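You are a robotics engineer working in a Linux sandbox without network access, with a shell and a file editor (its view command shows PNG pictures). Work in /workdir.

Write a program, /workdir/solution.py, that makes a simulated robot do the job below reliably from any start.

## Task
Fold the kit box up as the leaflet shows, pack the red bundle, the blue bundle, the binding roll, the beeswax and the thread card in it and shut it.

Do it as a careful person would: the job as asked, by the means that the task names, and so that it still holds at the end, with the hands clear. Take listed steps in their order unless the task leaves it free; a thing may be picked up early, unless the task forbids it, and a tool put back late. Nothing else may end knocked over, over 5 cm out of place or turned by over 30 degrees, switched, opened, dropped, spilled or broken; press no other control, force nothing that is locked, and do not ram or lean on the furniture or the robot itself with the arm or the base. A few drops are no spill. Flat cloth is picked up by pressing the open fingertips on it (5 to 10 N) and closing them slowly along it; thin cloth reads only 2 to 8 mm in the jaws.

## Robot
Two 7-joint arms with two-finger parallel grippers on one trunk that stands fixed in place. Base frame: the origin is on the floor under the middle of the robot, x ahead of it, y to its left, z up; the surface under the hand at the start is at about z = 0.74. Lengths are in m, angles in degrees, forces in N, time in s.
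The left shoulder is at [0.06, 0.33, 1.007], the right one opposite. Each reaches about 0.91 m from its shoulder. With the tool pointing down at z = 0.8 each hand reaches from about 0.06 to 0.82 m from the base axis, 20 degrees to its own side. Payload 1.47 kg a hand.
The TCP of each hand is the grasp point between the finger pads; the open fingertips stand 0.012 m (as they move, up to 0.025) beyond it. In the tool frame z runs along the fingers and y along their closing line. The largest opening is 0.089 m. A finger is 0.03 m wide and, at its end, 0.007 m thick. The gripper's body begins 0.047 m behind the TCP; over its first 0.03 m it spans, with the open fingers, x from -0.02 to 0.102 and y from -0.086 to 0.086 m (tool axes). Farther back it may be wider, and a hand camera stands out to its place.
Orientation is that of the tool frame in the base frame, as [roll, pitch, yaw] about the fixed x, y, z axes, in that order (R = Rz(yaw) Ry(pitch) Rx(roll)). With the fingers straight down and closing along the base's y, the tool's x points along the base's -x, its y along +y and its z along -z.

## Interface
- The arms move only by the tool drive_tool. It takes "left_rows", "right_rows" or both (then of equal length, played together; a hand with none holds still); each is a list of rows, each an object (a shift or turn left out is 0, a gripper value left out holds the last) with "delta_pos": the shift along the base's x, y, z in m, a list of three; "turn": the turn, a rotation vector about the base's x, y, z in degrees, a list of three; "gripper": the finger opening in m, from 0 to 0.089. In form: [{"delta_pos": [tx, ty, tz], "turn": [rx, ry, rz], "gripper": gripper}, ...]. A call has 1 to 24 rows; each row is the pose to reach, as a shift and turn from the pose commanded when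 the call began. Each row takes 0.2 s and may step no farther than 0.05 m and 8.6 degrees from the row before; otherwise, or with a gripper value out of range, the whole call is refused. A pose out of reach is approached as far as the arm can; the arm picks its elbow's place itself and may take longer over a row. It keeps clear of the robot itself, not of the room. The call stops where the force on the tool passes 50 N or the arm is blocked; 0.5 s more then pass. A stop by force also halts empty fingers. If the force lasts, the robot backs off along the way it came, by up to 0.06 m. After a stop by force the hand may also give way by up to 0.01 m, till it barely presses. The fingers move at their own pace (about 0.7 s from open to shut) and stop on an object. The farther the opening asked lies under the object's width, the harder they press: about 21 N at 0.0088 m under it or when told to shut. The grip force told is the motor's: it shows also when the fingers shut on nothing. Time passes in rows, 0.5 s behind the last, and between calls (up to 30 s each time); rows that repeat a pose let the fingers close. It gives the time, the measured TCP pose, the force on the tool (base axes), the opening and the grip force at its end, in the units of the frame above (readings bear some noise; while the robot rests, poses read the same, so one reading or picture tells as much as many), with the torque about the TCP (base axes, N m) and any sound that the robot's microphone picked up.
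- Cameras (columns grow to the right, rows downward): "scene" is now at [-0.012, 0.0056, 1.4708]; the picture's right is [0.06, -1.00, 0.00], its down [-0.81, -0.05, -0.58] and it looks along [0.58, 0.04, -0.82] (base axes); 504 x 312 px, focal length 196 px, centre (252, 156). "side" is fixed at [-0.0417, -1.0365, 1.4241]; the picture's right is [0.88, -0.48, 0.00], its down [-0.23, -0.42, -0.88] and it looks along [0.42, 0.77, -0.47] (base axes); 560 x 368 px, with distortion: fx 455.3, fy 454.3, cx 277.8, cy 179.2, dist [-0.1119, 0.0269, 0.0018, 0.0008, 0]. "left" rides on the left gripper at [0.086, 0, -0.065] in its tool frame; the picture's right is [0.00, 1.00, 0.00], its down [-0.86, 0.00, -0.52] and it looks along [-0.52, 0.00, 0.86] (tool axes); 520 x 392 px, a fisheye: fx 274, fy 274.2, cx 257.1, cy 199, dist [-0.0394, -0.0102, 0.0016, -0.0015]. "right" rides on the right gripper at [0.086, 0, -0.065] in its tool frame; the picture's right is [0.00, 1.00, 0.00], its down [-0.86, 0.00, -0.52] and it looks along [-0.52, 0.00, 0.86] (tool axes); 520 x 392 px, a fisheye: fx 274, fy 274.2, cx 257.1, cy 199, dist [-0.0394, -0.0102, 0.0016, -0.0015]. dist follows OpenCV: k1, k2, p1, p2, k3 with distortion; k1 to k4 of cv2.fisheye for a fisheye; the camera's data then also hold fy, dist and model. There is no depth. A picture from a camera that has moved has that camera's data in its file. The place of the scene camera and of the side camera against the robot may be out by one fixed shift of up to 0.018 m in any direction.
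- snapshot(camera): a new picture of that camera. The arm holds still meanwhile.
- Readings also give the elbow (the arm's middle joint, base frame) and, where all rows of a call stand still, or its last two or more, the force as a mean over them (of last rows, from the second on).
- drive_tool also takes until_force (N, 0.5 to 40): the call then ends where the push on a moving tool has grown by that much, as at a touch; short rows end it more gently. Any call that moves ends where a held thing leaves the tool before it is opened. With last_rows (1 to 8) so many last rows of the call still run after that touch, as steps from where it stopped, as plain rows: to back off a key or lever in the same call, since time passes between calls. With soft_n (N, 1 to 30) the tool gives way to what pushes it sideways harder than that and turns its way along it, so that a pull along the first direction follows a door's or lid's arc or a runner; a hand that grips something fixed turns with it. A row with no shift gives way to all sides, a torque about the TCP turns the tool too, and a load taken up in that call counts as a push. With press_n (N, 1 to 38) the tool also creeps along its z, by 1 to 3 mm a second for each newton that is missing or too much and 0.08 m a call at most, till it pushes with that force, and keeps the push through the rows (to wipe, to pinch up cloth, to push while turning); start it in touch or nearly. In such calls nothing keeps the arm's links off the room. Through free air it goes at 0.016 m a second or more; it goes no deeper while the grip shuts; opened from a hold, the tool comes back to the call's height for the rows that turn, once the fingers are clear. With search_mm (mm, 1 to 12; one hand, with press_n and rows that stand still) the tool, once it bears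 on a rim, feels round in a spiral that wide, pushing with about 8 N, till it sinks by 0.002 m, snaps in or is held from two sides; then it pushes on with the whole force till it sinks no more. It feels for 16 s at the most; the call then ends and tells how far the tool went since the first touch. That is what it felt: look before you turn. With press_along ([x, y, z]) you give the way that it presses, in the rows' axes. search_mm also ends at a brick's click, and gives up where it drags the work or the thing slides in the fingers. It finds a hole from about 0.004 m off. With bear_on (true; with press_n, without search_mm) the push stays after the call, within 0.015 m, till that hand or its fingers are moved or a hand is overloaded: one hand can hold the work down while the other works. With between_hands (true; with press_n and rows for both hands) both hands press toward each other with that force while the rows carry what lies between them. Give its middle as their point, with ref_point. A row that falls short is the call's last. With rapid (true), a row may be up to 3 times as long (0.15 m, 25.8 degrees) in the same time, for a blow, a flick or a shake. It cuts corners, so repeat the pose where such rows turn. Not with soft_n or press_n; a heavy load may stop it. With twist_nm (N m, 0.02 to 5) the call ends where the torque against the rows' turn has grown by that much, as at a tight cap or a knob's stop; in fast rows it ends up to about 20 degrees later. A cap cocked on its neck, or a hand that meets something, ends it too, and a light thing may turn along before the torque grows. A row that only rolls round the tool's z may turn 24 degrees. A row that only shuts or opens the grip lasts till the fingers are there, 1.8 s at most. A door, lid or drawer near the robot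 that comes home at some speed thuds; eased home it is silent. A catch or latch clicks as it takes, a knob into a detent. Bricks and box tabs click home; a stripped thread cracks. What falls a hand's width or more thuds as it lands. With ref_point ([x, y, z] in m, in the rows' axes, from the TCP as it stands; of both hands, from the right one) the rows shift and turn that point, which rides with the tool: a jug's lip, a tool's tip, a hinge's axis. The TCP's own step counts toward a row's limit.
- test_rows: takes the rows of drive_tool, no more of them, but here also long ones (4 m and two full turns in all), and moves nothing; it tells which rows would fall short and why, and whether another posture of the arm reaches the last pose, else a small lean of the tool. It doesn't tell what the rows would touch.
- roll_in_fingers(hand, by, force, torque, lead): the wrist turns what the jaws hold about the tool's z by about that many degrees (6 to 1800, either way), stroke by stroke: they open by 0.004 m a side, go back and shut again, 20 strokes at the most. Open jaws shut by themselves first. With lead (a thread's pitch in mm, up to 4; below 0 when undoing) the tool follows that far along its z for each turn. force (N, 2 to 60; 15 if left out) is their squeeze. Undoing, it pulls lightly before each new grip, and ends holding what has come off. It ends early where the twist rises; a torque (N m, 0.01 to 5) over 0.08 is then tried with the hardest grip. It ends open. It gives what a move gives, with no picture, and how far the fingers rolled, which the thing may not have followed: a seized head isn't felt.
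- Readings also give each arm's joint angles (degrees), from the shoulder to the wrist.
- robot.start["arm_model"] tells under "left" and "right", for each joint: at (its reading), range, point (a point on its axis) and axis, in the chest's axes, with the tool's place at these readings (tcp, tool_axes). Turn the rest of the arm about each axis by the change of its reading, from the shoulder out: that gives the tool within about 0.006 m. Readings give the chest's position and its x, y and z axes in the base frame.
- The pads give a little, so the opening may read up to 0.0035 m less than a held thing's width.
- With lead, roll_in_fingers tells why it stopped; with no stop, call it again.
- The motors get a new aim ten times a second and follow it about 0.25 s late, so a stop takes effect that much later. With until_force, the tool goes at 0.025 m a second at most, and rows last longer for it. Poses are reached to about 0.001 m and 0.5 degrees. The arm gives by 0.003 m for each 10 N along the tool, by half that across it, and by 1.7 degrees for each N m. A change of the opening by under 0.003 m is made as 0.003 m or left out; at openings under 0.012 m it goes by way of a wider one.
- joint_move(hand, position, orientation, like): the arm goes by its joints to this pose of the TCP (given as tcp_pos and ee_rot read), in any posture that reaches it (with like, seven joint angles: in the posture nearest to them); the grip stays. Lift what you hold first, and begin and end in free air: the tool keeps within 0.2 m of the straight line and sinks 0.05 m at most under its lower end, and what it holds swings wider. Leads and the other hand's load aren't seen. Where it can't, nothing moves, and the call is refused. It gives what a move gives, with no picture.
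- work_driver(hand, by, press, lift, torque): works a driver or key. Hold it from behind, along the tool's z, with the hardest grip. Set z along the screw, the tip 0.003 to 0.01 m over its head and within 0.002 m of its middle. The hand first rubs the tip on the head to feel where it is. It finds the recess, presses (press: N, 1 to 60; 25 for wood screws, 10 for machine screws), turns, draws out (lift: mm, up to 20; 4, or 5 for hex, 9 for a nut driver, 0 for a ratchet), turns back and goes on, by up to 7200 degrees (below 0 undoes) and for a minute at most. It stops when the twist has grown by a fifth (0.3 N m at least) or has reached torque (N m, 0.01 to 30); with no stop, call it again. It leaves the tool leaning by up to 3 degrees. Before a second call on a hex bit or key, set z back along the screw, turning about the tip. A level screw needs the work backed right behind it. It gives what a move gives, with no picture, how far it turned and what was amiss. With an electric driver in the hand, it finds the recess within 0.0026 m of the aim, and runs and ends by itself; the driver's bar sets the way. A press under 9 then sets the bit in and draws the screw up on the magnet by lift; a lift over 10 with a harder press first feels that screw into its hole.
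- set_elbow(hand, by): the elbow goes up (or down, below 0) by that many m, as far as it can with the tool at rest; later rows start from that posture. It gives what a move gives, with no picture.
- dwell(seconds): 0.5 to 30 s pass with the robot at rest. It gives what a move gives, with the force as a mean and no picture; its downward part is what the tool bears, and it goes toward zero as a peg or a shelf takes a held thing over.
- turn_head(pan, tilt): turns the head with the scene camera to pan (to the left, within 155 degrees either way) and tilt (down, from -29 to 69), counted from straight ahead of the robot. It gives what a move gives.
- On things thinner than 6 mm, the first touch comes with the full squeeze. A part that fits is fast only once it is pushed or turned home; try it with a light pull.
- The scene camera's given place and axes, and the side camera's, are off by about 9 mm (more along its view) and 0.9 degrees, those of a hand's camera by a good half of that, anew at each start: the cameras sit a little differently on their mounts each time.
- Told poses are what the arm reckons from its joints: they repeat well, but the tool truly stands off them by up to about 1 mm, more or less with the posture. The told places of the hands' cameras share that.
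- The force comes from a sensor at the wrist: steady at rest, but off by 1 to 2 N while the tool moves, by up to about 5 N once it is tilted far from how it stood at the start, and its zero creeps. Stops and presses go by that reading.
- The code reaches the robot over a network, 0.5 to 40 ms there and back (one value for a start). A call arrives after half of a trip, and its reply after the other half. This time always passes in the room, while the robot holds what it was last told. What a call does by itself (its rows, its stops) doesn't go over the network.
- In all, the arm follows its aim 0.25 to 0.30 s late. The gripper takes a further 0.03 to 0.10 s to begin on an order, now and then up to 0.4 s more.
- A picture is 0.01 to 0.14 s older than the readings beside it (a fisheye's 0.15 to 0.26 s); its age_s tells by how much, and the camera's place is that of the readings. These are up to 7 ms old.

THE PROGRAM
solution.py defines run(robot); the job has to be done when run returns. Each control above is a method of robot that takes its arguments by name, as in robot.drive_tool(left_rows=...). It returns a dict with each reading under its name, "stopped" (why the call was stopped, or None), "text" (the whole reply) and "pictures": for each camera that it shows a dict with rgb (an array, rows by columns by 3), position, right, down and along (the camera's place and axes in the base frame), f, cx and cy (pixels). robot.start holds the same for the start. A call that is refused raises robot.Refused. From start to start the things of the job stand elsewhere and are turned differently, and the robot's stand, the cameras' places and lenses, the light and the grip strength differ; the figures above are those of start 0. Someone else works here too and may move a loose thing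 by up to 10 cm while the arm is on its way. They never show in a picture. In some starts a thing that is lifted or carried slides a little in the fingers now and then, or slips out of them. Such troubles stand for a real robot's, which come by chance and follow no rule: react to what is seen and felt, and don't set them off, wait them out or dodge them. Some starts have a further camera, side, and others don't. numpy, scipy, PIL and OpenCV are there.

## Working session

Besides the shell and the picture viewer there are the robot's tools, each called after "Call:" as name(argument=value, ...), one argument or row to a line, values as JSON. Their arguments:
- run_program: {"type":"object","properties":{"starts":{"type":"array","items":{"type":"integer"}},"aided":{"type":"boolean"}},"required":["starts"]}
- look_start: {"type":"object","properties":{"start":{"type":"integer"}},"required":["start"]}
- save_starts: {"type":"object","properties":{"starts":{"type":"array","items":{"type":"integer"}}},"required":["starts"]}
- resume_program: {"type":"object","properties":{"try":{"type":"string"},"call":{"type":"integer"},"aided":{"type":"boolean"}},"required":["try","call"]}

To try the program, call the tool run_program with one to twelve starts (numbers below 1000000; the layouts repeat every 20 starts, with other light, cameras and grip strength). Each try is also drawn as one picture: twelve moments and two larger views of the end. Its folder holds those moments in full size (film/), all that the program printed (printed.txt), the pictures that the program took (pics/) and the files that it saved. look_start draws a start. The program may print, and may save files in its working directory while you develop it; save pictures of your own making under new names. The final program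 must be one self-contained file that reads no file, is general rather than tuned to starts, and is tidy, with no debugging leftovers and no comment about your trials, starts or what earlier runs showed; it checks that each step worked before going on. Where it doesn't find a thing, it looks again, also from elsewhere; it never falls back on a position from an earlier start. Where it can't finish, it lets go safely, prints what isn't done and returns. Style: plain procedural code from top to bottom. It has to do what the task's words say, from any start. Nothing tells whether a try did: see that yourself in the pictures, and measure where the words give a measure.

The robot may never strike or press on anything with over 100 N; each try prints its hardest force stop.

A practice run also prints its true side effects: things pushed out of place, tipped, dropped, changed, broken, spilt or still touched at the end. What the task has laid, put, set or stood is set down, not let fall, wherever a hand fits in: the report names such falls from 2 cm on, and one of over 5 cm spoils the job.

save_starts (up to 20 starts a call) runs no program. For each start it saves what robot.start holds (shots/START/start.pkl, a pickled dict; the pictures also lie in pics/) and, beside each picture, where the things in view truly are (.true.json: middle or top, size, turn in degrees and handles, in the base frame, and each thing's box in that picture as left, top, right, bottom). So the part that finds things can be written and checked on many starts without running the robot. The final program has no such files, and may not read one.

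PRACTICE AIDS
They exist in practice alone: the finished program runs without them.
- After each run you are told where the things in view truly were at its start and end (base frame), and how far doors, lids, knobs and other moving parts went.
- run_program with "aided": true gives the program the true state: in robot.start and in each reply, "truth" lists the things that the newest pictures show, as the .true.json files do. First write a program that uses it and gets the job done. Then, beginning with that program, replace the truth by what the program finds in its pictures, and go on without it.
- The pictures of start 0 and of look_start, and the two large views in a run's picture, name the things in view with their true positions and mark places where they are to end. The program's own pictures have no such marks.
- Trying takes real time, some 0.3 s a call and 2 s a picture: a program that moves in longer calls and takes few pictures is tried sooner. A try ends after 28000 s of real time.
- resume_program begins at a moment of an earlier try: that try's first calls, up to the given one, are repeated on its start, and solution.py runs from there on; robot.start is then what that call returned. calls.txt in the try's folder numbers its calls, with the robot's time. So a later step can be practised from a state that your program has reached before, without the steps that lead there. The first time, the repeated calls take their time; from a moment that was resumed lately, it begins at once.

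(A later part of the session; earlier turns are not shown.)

```bash
cd /workdir && ls dev dev/src && wc -l dev/src/*.py && cat dev/t.py | cut -c1-200 | head -20
```

```text
dev:
30_fold_v1.py
arm.py
base.py
build.sh
col.py
col2.py
e1.py
e2.py
fit0.py
l.sh
lay.py
lib.py
mosaic.npy
p.sh
resume.py
s.sh
samples.pkl
sheet.py
src
sub.py
t.py
v1.py
v10.py
v11.py
v12.py
v13.py
v14.py
v2.py
v3.py
v4.py
v5.py
v6.py
v7.py
v8.py
v9.py
view.py
x.py

dev/src:
10_motion.py
20_see.py
25_things.py
28_stock.py
30_fold.py
40_pack.py
50_run.py
80_dev.py
  313 dev/src/10_motion.py
  332 dev/src/20_see.py
  252 dev/src/25_things.py
  140 dev/src/28_stock.py
  339 dev/src/30_fold.py
   32 dev/src/40_pack.py
   68 dev/src/50_run.py
   84 dev/src/80_dev.py
 1560 total
def run(robot): dev_run(robot, 15, 15, '800495bf070000000000007d94288c03626f78947d94288c066d6964646c65948c166e756d70792e5f636f72652e6d756c74696172726179948c0c5f7265636f6e7374727563749493948c056e756d70
```

```bash
cd /workdir && cat dev/src/10_motion.py
```

```text
import math
import re
from itertools import product
from types import SimpleNamespace

import cv2
import numpy as np
from scipy.ndimage import map_coordinates
from scipy.optimize import least_squares
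from scipy.spatial.distance import cdist
from scipy.spatial.transform import Rotation

HANDS = ("left", "right")
SHOULDER = {"left": np.array([0.06, 0.33]), "right": np.array([0.06, -0.33])}
SHOULDER_HEIGHT = 1.007
OUTWARD = {"left": 1, "right": -1}
WIDE = 0.089            # largest opening of the fingers
FINGER = 0.007          # thickness of a fingertip
UP = np.array([0.0, 0.0, 1.0])

# What is known of the robot, the table and the box; filled in as the job goes on.
rig = SimpleNamespace()
table = SimpleNamespace()
box = SimpleNamespace()


class Setback(Exception):
    """A step did not turn out as it should."""


# ---------------------------------------------------------------- small maths

def vec(*values):
    return np.array(values, float)


def sin(degrees):
    return np.sin(np.radians(degrees))


def cos(degrees):
    return np.cos(np.radians(degrees))


def wrap(degrees, period=360.0):
    return (degrees + period / 2) % period - period / 2


def heading(direction):
    return math.degrees(math.atan2(direction[1], direction[0]))


def toward(degrees):
    return vec(cos(degrees), sin(degrees))


def turned(rotation_vector):
    return Rotation.from_rotvec(rotation_vector, degrees=True).as_matrix()


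def turn_of(matrix):
    return Rotation.from_matrix(matrix).as_rotvec(degrees=True)


# ---------------------------------------------------------------- moving the hands
# A hand's pose is seven numbers: the point midway between the fingertips' ends (x, y, z),
# the heading of its camera side, the lean of the hand's top toward x and y, and the opening.

def finger_reach(opening):
    """How far the fingertips stand beyond the TCP."""
    return math.sqrt(0.055 ** 2 - ((opening - 0.018) / 2) ** 2) - 0.0296


def tool_frame(pose):
    axes = turned([-pose[5], pose[4], 0]) @ turned([0, 0, pose[3]]) @ np.diag([1.0, -1.0, -1.0])
    return pose[:3] - axes[:, 2] * finger_reach(pose[6]), axes


def unwound(hand, pose):
    """The same pose with its heading counted within the wrist's range."""
    pose = np.array(pose, float)
    outward = heading(pose[:2] - SHOULDER[hand])
    pose[3] = outward + wrap(pose[3] - outward)
    return pose


def spare_reach(hand, pose):
    """How much farther the arm could stretch from this pose."""
    tcp, axes = tool_frame(pose)
    wrist = tcp - 0.247 * axes[:, 2] - np.r_[SHOULDER[hand], SHOULDER_HEIGHT]
    along = wrist @ axes[:, 2]
    return 0.638 - math.hypot(np.linalg.norm(wrist - along * axes[:, 2]) - 0.076, along)


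def within_reach(hand, pose):
    """The same pose, leaning toward the shoulder as far as the arm's length asks for."""
    pose = unwound(hand, pose)
    for _ in range(40):
        if spare_reach(hand, pose) >= 0:
            break
        pose[4:6] += toward(heading(SHOULDER[hand] - pose[:2]))
    return pose


def measured(hand):
    """The hand's pose by the latest readings."""
    axes = Rotation.from_euler("xyz", rig.reading[hand + "_ee_rot"], degrees=True).as_matrix()
    tilt = math.degrees(math.acos(min(1.0, -axes[2, 2])))
    lean = tilt * toward(heading(-axes[:, 2]))
    bearing = heading(turned([lean[1], -lean[0], 0]) @ axes[:, 0])
    opening = rig.goal[hand][6]
    tip = np.array(rig.reading[hand + "_tcp_pos"]) + axes[:, 2] * finger_reach(opening)
    return np.r_[tip, rig.goal[hand][3] + wrap(bearing - rig.goal[hand][3]), lean, opening]


def force(hand):
    """The force on the hand, less what it read when it was last free."""
    reading = rig.reading.get(hand + "_mean force", rig.reading[hand + "_force"])
    return np.array(reading) - rig.tare[hand]


def tare(hand):
    wait(0.5)
    rig.tare[hand] = rig.tare[hand] + force(hand)


def wait(seconds):
    rig.reading = rig.robot.dwell(seconds=seconds)


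def play(ways, again=3, **options):
    """Play a list of poses for one hand or both, one a row. Returns why it stopped short, or None."""
    count = max(map(len, ways.values()))
    ways = {hand: way + way[-1:] * (count - len(way)) for hand, way in ways.items()}
    for first in range(0, count, 24):
        rows = {}
        for hand, way in ways.items():
            p0, r0 = tool_frame(rig.goal[hand])
            rows[hand + "_rows"] = batch = []
            for pose in way[first:first + 24]:
                p1, r1 = tool_frame(pose)
                batch.append({"delta_pos": (p1 - p0).tolist(), "turn": turn_of(r1 @ r0.T).tolist()})
                if pose[6] != rig.goal[hand][6]:
                    batch[-1]["gripper"] = float(np.clip(pose[6], 0, WIDE))
                rig.goal[hand] = pose
        rig.reading = rig.robot.drive_tool(**rows, **options)
        dev_joints()
        rig.clicks += rig.reading["text"].count("click")
        why = rig.reading["stopped"] or ("out of reach" if "out of reach" in rig.reading["text"] else None)
        if why or "press_n" in options:
            for hand in ways:
                rig.goal[hand] = measured(hand)
        if why:
            dev_why(why)
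            parted = re.search(r"row (\d+).*left the tool", why)
            if parted and rig.holding and rig.holding[0] in ways:
                dev_log("slip", rig.holding[0])
                raise Setback(f"the {rig.holding[1]} slipped out of the fingers")
            if not parted or not again:
                return why.split(";")[0]
            # Card that comes away from fingers that only bore on it is no reason to stop.
            rest = first + int(parted[1]) - 1
            return play({hand: stepped(rig.goal[hand], way[rest:]) for hand, way in ways.items()}, again - 1, **options)
    return None


def stepped(last, poses, step=0.04, spin=8.0):
    """The poses, with as many put in between as the rows' limits ask for."""
    way = []
    for pose in poses:
        swing = abs(pose[3] - last[3]) + np.linalg.norm(pose[4:6] - last[4:6])
        span = max(np.linalg.norm(tool_frame(pose)[0] - tool_frame(last)[0]), np.linalg.norm(pose[:3] - last[:3]))
        count = max(1, math.ceil(max(span / step, swing / spin) - 1e-6))
        way += [last + (pose - last) * k / count for k in range(1, count)] + [pose]
        last = pose
    return way


def follow(hand, poses, step=0.04, **options):
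    """Take the hand through the poses. Returns why it stopped short, or None."""
    return play({hand: stepped(rig.goal[hand], poses, step)}, **options)


def move_both(*stations):
    """Take both hands at once through these stations, each a pose for each hand."""
    ways = {hand: [] for hand in HANDS}
    for station in stations:
        for hand, way in ways.items():
            way += stepped((way or [rig.goal[hand]])[-1], [within_reach(hand, station[hand])])
        count = max(map(len, ways.values()))
        for way in ways.values():
            way += way[-1:] * (count - len(way))
    why = play(ways)
    if why:
        raise Setback(f"the hands stopped short ({why})")


def shift(hand, by, **options):
    return follow(hand, [moved(rig.goal[hand], by)], **options)


def move(hand, poses, **options):
    """Like follow, for motions that must not stop short."""
    why = follow(hand, [within_reach(hand, pose) for pose in poses], **options)
    if why:
        raise Setback(f"the {hand} hand stopped short ({why})")


def at_height(pose, height):
    return np.r_[pose[:2], table.top + height, pose[3:]]


def square_up(hand):
    """In free air, bring the elbow back over the line from the shoulder to the hand if it has swung away from there."""
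    joints = rig.reading[hand + "_joint angles"]
    if abs(joints[2]) < 30:
        return
    lift(hand, np.clip(rig.goal[hand][2] - table.top + 0.05 * (abs(joints[2]) > 50), 0.12, 0.28))
    outward = heading(rig.goal[hand][:2] - SHOULDER[hand])
    upright = vec(-OUTWARD[hand] * outward, 15, 0, joints[3], 0, joints[5], OUTWARD[hand] * (rig.goal[hand][3] - outward))
    tcp, axes = tool_frame(rig.goal[hand])
    try:
        rig.reading = rig.robot.joint_move(hand=hand, position=tcp.tolist(), like=upright.tolist(),
                                           orientation=Rotation.from_matrix(axes).as_euler("xyz", degrees=True).tolist())
    except rig.robot.Refused as refusal:
        dev_refused(refusal)
        return
    dev_elbow(hand, joints)
    rig.goal[hand] = measured(hand)


def other(hand):
    return HANDS[hand == "left"]


def raised(pose, height):
    return at_height(pose, max(height, pose[2] - table.top))


def moved(pose, by):
    return pose + np.r_[by, np.zeros(7 - len(by))]


def opened(pose, opening):
    return np.r_[pose[:6], opening]


def lift(hand, height):
    """Raise the hand into free air, where its measured pose is the commanded one again; aside if it can't go straight up."""
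    for aside in (0, 0, 0.03, 0.05, 0.05):
        if rig.goal[hand][2] > table.top + height - 0.004:
            return
        follow(hand, [within_reach(hand, moved(raised(rig.goal[hand], height), (0, aside * OUTWARD[hand])))] * 2)
        rig.goal[hand] = measured(hand)
    raise Setback(f"the {hand} hand cannot rise")


def bring_both(poses):
    """Take both hands to these poses, keeping them high and well apart on the way."""
    for hand in HANDS:
        lift(hand, box.headroom)
    move_both(*({hand: moved(raised(station[hand], box.headroom), (0, 0.12 * OUTWARD[hand])) for hand in HANDS}
                for station in (rig.goal, poses)))
    for hand in HANDS:
        square_up(hand)
    move_both({hand: raised(poses[hand], box.headroom) for hand in HANDS}, poses)


def touch_down(hand, depth, push=3.0):
    """Lower the hand gently until it feels a touch twice at one height. Returns whether it did."""
    tare(hand)
    start, last = rig.goal[hand], np.inf
    while follow(hand, [moved(start, -depth * UP)], 0.003, until_force=push):
        height = rig.goal[hand][2]
        rig.goal[hand] = np.r_[start[:2], height, start[3:]]
        if height > last - 0.0015:
            return True
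        last = height
    return False


def bear_down(hand, push):
    """Press straight down with this force and keep pressing."""
    ease = np.zeros(3)
    for _ in range(3):
        follow(hand, [moved(rig.goal[hand], ease)] * 5, press_n=push, press_along=[0, 0, -1], bear_on=True)
        ease = force(hand) * vec(0.0003, 0.0003, 0)
        if np.linalg.norm(ease) < 0.0008 and force(hand)[2] > 0.8 * push:
            return


# ---------------------------------------------------------------- the box's own frame
# u runs away from the robot along the front crease, v toward the front wall, and heights count
# from the table. With the lid on the left the frame is a mirror image and the hands change roles.

def box_axes():
    return np.c_[toward(box.turn), box.mirror * toward(box.turn + 90)]


def at(place, bearing, lean=(0, 0), opening=0.0):
    """A hand's pose, given in the box's frame."""
    axes = box_axes()
    return np.r_[box.middle + axes @ place[:2], table.top + place[2],
                 box.turn + box.mirror * bearing, axes @ lean, opening]


def own_side(hand):
    """+1 for the hand on the front wall's side of the box, -1 for the other."""
    return 1 if hand == box.front_hand else -1


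def in_base(direction):
    return np.r_[box_axes() @ direction[:2], direction[2] if len(direction) > 2 else 0.0]
```

```bash
cd /workdir && cat dev/src/20_see.py
```

```text
# ---------------------------------------------------------------- pictures
UNSEEN, OTHER, MAT, CARD, WHITE, RED, BLUE, YELLOW, ORANGE, PURPLE = range(10)
BLOOM = 0.5                     # pixels by which bright card spreads over the darker mat
MAT_TINT = vec(-0.26, 0.23)     # log(red / green) and log(blue / green) of the table's mat


def as_view(hand, shot):
    """A hand camera's picture with its pixels sorted by colour; the mat serves as the white balance."""
    rgb = cv2.GaussianBlur(shot["rgb"].astype(np.float32), (0, 0), 0.7) + 4
    tint = np.log(rgb[..., ::2] / rgb[..., 1:2])
    mat = (tint[..., 0] < -0.12) & (tint[..., 1] > 0.1) & (rgb[..., 2] > 60)
    if mat.mean() > 0.04:
        rig.balance[hand] = np.median(tint[mat], axis=0) - MAT_TINT, np.median(rgb[mat][:, 1])
    cast, level = rig.balance[hand]
    red, blue = np.moveaxis(tint - cast, 2, 0)
    light = rgb.max(axis=2) / level
    rows, columns = np.indices(light.shape)
    rules = {
        UNSEEN: (light < 0.3) | (rows > 335) | (np.hypot(rows - shot["cy"], columns - shot["cx"]) > 0.93 * shot["f"]),
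        RED: (red > 0.55) & (abs(blue) < 0.3 * red),
        PURPLE: (red > 0.08) & (blue > 0.35),
        BLUE: (red < -0.1) & (blue > -red) & (blue > np.interp(light, (0.9, 1.4, 1.9), (0.45, 0.33, 0.22))) & (light > 0.75),
        MAT: (red < -0.05) & (blue > 0.03) & (blue - red > 0.14),
        WHITE: (abs(red) < 0.13) & (abs(blue) < 0.17) & (light > 1.25),
        YELLOW: (red > -0.17) & (blue < -0.3) & (blue < -4.2 * red),
        ORANGE: (red > 0.12) & (blue < -0.52) & (light > 1.15),
        CARD: (red > 0.085) & (blue < -0.17),
    }
    return SimpleNamespace(hand=hand, shot=shot, warmth=rgb[..., 0] - rgb[..., 2], green=rgb[..., 1],
                           colour=np.select(list(rules.values()), list(rules), OTHER).astype(np.uint8))


def look(*hands):
    """Let the arms come to rest and take a picture with each of these hands."""
    wait(0.6)
    for hand in hands:
        rig.goal[hand] = measured(hand)
    return [as_view(hand, dev_shot(hand)) for hand in hands]


def camera_frame(view):
    """The camera's place and axes, corrected for how it truly sits on its mount."""
    axes = np.c_[view.shot["right"], view.shot["down"], view.shot["along"]]
    mount = rig.mount[view.hand]
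    return view.shot["position"] + axes @ mount[:3], axes @ turned(mount[3:])


def project(view, points):
    """The pixels at which a fisheye picture shows these points."""
    place, axes = camera_frame(view)
    local = (points - place) @ axes
    aside = np.hypot(local[..., 0], local[..., 1]) + 1e-9
    angle = np.minimum(np.arctan2(aside, local[..., 2]), 1.4)
    stretch = angle * np.polyval(np.r_[view.shot["dist"][::-1], 1], angle ** 2) / aside
    return local[..., :2] * stretch[..., None] * (view.shot["f"], view.shot["fy"]) + (view.shot["cx"], view.shot["cy"])


def sample(image, pixels, order=0):
    return map_coordinates(image, [pixels[..., 1], pixels[..., 0]], order=order)


def grid(low, high, step):
    return np.stack(np.meshgrid(*(np.arange(a, b, step) for a, b in zip(low, high)), indexing="ij"), axis=-1)


def from_above(view, places, height):
    """The colours that the picture shows at these places of a level plane."""
    return sample(view.colour, project(view, np.dstack([places, np.full(places.shape[:2], table.top + height)])))


def rated(colours, ratings, otherwise):
    """A number for each colour; what is unseen counts for nothing."""
    values = np.full(PURPLE + 1, otherwise, np.float32)
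    values[[UNSEEN, *ratings]] = [0, *ratings.values()]
    return values[colours]


def spun(points, degrees):
    return points @ turned([0, 0, degrees])[:2, :2].T


def rectangle(length, width):
    return vec((1, 1), (-1, 1), (-1, -1), (1, -1)) * (length / 2, width / 2)


def best_match(places, layers, turns, margin):
    """Where and how turned a shape best covers high ratings and has low ones round it.

    Each layer is a map of ratings over `places` and the shape's polygons. Returns the score, the place and the turn.
    """
    step = places[1, 0, 0] - places[0, 0, 0]
    best = -np.inf, None, None
    for turn in turns:
        scores = 0
        for ratings, polygons in layers:
            half = math.ceil((max(np.linalg.norm(p, axis=1).max() for p in polygons) + margin) / step) + 1
            fine = np.zeros((6 * half + 3,) * 2, np.uint8)
            for polygon in polygons:
                cv2.fillPoly(fine, [np.round((spun(polygon, turn)[:, ::-1] / step + half) * 48 + 16).astype(np.int32)], 1, shift=4)
            ring = (cv2.distanceTransform(1 - fine, cv2.DIST_L2, 3) < 3 * margin / step) & (fine == 0)
            stencil = 9 * cv2.resize(fine / fine.sum() - ring / ring.sum(), (2 * half + 1,) * 2, interpolation=cv2.INTER_AREA)
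            scores = scores + cv2.filter2D(ratings, -1, stencil, borderType=cv2.BORDER_CONSTANT)
        peak = np.unravel_index(scores.argmax(), scores.shape)
        if scores[peak] > best[0]:
            best = float(scores[peak]), places[peak], float(turn)
    return best


# ---------------------------------------------------------------- the table, the leaflet and the loose things
LEAFLET = vec(0.193, 0.42, 0.265)   # depth, width and height of its sloping stand

# The outlines have the direction in which the fingers close as their x; `period` is the turn after which they look the same.
THINGS = {
    "red bundle": SimpleNamespace(colour=RED, outline=rectangle(0.048, 0.09), height=0.018, period=180, patterned=True),
    "blue bundle": SimpleNamespace(colour=BLUE, outline=rectangle(0.048, 0.09), height=0.018, period=180, patterned=True),
    "binding roll": SimpleNamespace(colour=YELLOW, outline=0.0242 * toward(np.arange(7.5, 360, 15)).T, height=0.02, period=15, patterned=False),
    "beeswax": SimpleNamespace(colour=ORANGE, outline=0.025 * toward(np.arange(30, 360, 60)).T, height=0.018, period=60, patterned=True),
    "thread card": SimpleNamespace(colour=PURPLE, outline=rectangle(0.044, 0.056), height=0.016, period=180, patterned=True),
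}


def find_table(views):
    """Measure where the mat ends on all four sides."""
    places = grid((0.1, -1.0), (1.2, 1.1), 0.004)
    seen = np.array([from_above(view, places, 0) for view in views])
    votes = rated(seen, {MAT: 1, YELLOW: 0, WHITE: 0, CARD: -0.1}, -1).sum(axis=0).clip(-1, 1)
    xs, ys = places[:, 0, 0], places[0, :, 1]
    tally = np.cumsum(votes[:, abs(ys - 0.07) < 0.55].sum(axis=1))
    table.edge, table.back = xs[tally[xs < 0.7].argmin()], xs[tally.argmax()]
    tally = np.cumsum(votes[abs(xs - table.edge - 0.17) < 0.13].sum(axis=0))
    table.right, table.left = ys[tally[ys < 0].argmin()], ys[tally.argmax()]


def find_leaflet(views):
    """Measure where the leaflet stands, by the line on which it meets the mat."""
    places = grid((table.edge + 0.2, -0.6), (table.edge + 0.9, 0.7), 0.005)
    seen = np.array([from_above(view, places, 0) for view in views])
    ratings = np.where((seen == MAT).any(axis=0), -1, (seen == WHITE).any(axis=0)).astype(np.float32)
    foot = rectangle(0.08, LEAFLET[1]) + (0.04, 0)
    score, place, turn = best_match(places, [(ratings, [foot])], np.arange(-30, 31, 2), 0.02)
    if score > 0.35:
        table.leaflet = SimpleNamespace(place=place + toward(turn) * LEAFLET[0] / 2, turn=turn)


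def spot(view, name, low, high, lifted=0.0):
    """Look for a thing within a rectangle of the table. Returns the match's score, its place and its turn."""
    thing = THINGS[name]
    height = lifted + thing.height * 0.7

    def match(places, turns):
        colours = from_above(view, places, height)
        step = places[1, 0, 0] - places[0, 0, 0]
        disc = cv2.getStructuringElement(cv2.MORPH_ELLIPSE, (2 * round(0.014 / step) + 1,) * 2)
        own = (colours == thing.colour) & ((places > (table.edge, table.right)) & (places < (table.back, table.left))).all(axis=2)
        if thing.patterned:
            near = cv2.dilate(own.astype(np.uint8), disc)
            own = (cv2.erode(near, disc) > 0) | (near > 0) & (colours == WHITE)
        ratings = np.where(own, 1, rated(colours, {}, -1))
        return best_match(places, [(ratings, [thing.outline])], turns, 0.007)
    _, place, turn = match(grid(low, high, 0.004), np.arange(0, thing.period, 15))
    return match(grid(place - 0.07, place + 0.07, 0.001), turn + np.arange(-16, 17, 2) * (thing.period > 15))


def find_thing(views, name, low, high, sure=1.0):
    """Note where a thing lies, if one of the pictures shows it within this rectangle. Returns whether one does."""
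    low, high = np.maximum(low, (table.edge, table.right)), np.minimum(high, (table.back, table.left))
    score, place, turn = max((spot(view, name, low, high) for view in views), key=lambda match: match[0])
    dev_spot(name, score, place, turn, sure)
    if score > sure:
        THINGS[name].place, THINGS[name].turn = place, turn
    return score > sure


# ---------------------------------------------------------------- the blank, panel by panel

def panel(parent, out, crease, corners, symmetric=False):
    """A panel that hangs on `parent` by a crease that far along `out`; lengths are given in mm."""
    corners = vec(*corners) / 1000
    if symmetric:
        corners = np.r_[corners, corners[::-1] * (-1, 1)]
    points, runs = [], []
    for a, b in zip(corners, np.roll(corners, -1, axis=0)):
        count = math.ceil(np.linalg.norm(b - a) / 0.006)
        points += [a + (b - a) * (k + 0.5) / count for k in range(count)]
        runs += [(b - a) / np.linalg.norm(b - a)] * count
    rim = np.concatenate([np.linspace(a, b, 6)[:-1] for a, b in zip(corners, np.roll(corners, -1, axis=0))])
    return SimpleNamespace(parent=parent, out=vec(*out, 0), crease=crease / 1000, rim=rim, points=vec(*points), runs=vec(*runs))


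BOARD = 0.003           # thickness of the card
SIDES = {1: "far", -1: "near"}
FRONT = ("front wall", "wall top", "inner wall")
PANELS = {
    "floor": panel(None, (0, 0), 0, [(91.5, -96.6), (91.5, 96.6)], True),
    "front wall": panel("floor", (0, 1), 96.6, [(93.5, 96.6), (93.5, 144.6)], True),
    "wall top": panel("front wall", (0, 1), 144.6, [(89.3, 144.6), (89.3, 151.3)], True),
    "inner wall": panel("wall top", (0, 1), 151.3, [(89.3, 151.3), (87, 198), (67, 198), (66, 200.8), (35, 200.8), (34, 198)], True),
    "back wall": panel("floor", (0, -1), 96.6, [(91.5, -96.6), (91.5, -144.6)], True),
    "lid": panel("back wall", (0, -1), 144.6, [(87, -144.6), (87, -327.6)], True),
    "flap": panel("lid", (0, -1), 327.6, [(81.5, -327.6), (71, -366)], True),
}
for sign, word in SIDES.items():
    for part, hangs_on, way_out, distance, shape in (
            ("side", "floor", (sign, 0), 91.5, [(91.5, -94.5), (140, -94.5), (140, 94.5), (91.5, 94.5)]),
            ("front ear", word + " side", (0, 1), 93.2, [(95.8, 93.2), (138, 93.2), (138, 135), (127.5, 153.6), (95.8, 153.6)]),
            ("back ear", word + " side", (0, -1), 93.2, [(94.5, -93.2), (137.5, -93.2), (137, -130), (127, -148.5), (94.5, -148.5)]),
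            ("wing", "lid", (sign, 0), 87, [(87, -150), (98.5, -154), (109, -164), (118, -177.5), (126, -192), (126, -305), (87, -320)])):
        PANELS[f"{word} {part}"] = panel(hangs_on, way_out, distance, [(sign * u, v) for u, v in shape])


def panel_frames():
    """For each panel the matrix and the shift that take a point of the flat blank to where it is now."""
    level = np.eye(3)
    level[:2, :2] = box_axes()
    frames = {"floor": (level, np.r_[box.middle, table.top + BOARD / 2])}
    for name, part in list(PANELS.items())[1:]:
        axes, origin = frames[part.parent]
        bend, crease = turned(np.cross(part.out, UP) * box.folds[name]), part.out * part.crease
        frames[name] = axes @ bend, origin + axes @ (crease - bend @ crease)
    return frames


def placed(frame, flat, face=0.0):
    return flat @ frame[0][:, :2].T + frame[0][:, 2] * face * BOARD / 2 + frame[1]


def outline_points(view):
    """The points of the panels' edges that should stand out against the table in this picture.

    Returns their panels' numbers, their places on the flat blank, their pixels and their outward normals.
    """
    frames = panel_frames()
    covered = np.zeros(view.colour.shape, np.uint8)
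    found = []
    for number, (name, part) in enumerate(PANELS.items()):
        for face in (-1, 1):
            cv2.fillPoly(covered, [np.round(16 * project(view, placed(frames[name], part.rim, face))).astype(np.int32)], 1, shift=4)
        lower, upper = (project(view, placed(frames[name], part.points, face)) for face in (-1, 1))
        along = project(view, placed(frames[name], part.points + 0.001 * part.runs, 1)) - upper
        for normal in (along[:, ::-1] * (1, -1), along[:, ::-1] * (-1, 1)):
            normal = normal / (np.linalg.norm(normal, axis=1, keepdims=True) + 1e-9)
            face = np.sign(((upper - lower) * normal).sum(axis=1, keepdims=True))
            found.append(np.c_[np.full(len(face), number), part.points, face * BOARD / 2, np.where(face > 0, upper, lower), normal])
    found = np.concatenate(found)
    pixels, normals = found[:, 4:6], found[:, 6:]
    found = found[(sample(view.colour, pixels + 4 * normals) != UNSEEN) & (sample(view.colour, pixels - 4 * normals) != UNSEEN)
                  & (sum(sample(covered, pixels + gap * normals) for gap in (2.5, 5)) == 0)]
    return found[:, 0].astype(int), found[:, 1:4], found[:, 4:6], found[:, 6:]


def nearest_edges(view, pixels, normals, reach):
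    """How far along each normal the picture changes from card to mat or tape; NaN where it doesn't within reach."""
    offsets = np.arange(-reach - 3, reach + 3.1, 0.25)
    line = pixels[:, None] + offsets[:, None] * normals[:, None]
    warmth, green, colour = sample(view.warmth, line, 1), sample(view.green, line, 1), sample(view.colour, line)
    to_mat = (warmth[:, 8:-16] - warmth[:, 16:-8]) * (colour[:, 24:] == MAT)
    to_tape = (green[:, 16:-8] - green[:, 8:-16]) * (colour[:, 24:] == YELLOW)
    step = (to_mat + 2 * to_tape) * np.isin(colour[:, :-24], (CARD, ORANGE))
    best = np.arange(len(step)), step.argmax(axis=1)
    return np.where(step[best] > 12, offsets[12:-12][best[1]] - BLOOM * np.sign(to_mat[best] - to_tape[best]), np.nan)


def fit_box(views, loose=(), calibrate=False):
    """Fit the box's place, the angles of the `loose` folds and, if asked, the cameras' mounts to the outline in the pictures.

    Returns whether the pictures bear the result out.
    """
    def take(change):
        values = start + change * doubt
        box.middle, box.turn = values[:2], values[2]
        box.folds.update(zip(loose, values[3:]))
        if calibrate:
            rig.mount = dict(zip(HANDS, values[-12:].reshape(2, 6)))

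    def misses(change):
        take(change)
        axes, origins = map(np.array, zip(*panel_frames().values()))
        return np.concatenate([((project(view, np.einsum("nij,nj->ni", axes[number], flat) + origins[number]) - pixels) * normals).sum(axis=1)
                               for view, number, flat, pixels, normals in matches] + [change])
    start = np.r_[box.middle, box.turn, [box.folds[name] for name in loose], np.ravel([rig.mount[hand] for hand in HANDS] * calibrate)]
    doubt = np.r_[0.004, 0.004, 1.5, [8.0] * len(loose), ([0.003] * 3 + [0.4] * 3) * 2 * calibrate]
    change = np.zeros(len(start))
    for reach in (20, 12, 6, 3):
        matches = []
        for view in views:
            number, flat, pixels, normals = outline_points(view)
            offset = nearest_edges(view, pixels, normals, reach)
            kept = np.isfinite(offset)
            matches.append((view, number[kept], flat[kept], (pixels + offset[:, None] * normals)[kept], normals[kept]))
        change = least_squares(misses, change, loss="soft_l1", f_scale=0.7, max_nfev=12).x
        take(change)
    right, wrong = outline_agreement(views)
    dev_fit(misses(change), right, wrong, loose)
    if right >= 20 and wrong <= 0.12 * right:
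        return True
    take(0.0)
    return False


def outline_agreement(views):
    """At how many points the pictures bear the box's outline out, and at how many they show the mat within it."""
    right = wrong = 0
    for view in views:
        _, _, pixels, normals = outline_points(view)
        inside, outside = (sample(view.colour, pixels + gap * normals) for gap in (-3, 3))
        right += np.sum(np.isin(inside, (CARD, ORANGE)) & np.isin(outside, (MAT, YELLOW)))
        wrong += np.sum(inside == MAT)
    return right, wrong


def guess_folds(views):
    """Take that one of the guesses at the folds with which the outline agrees best."""
    def agreement(guess):
        box.folds.update(guess)
        return np.subtract(*outline_agreement(views))
    box.folds.update(max(box.guesses, key=agreement, default={}))


def search_box(views, turns):
    """Search the whole table for the box, folded as it is now and turned from where it was by one of `turns`."""
    places = grid((0.1, -0.7), (1.0, 0.8), 0.006)
    frames = panel_frames()
    layers = []
    for view in views:
        eye = camera_frame(view)[0]
        rims = [placed(frames[name], part.rim) - eye for name, part in PANELS.items()]
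        shadows = [eye[:2] + rim[:, :2] * ((table.top - eye[2]) / np.minimum(rim[:, 2:], -0.1)) - box.middle for rim in rims]
        layers.append((rated(from_above(view, places, 0), {CARD: 1, MAT: -1}, 0), shadows))
    _, box.middle, turn = best_match(places, layers, turns, 0.02)
    box.turn = wrap(box.turn + turn)
```

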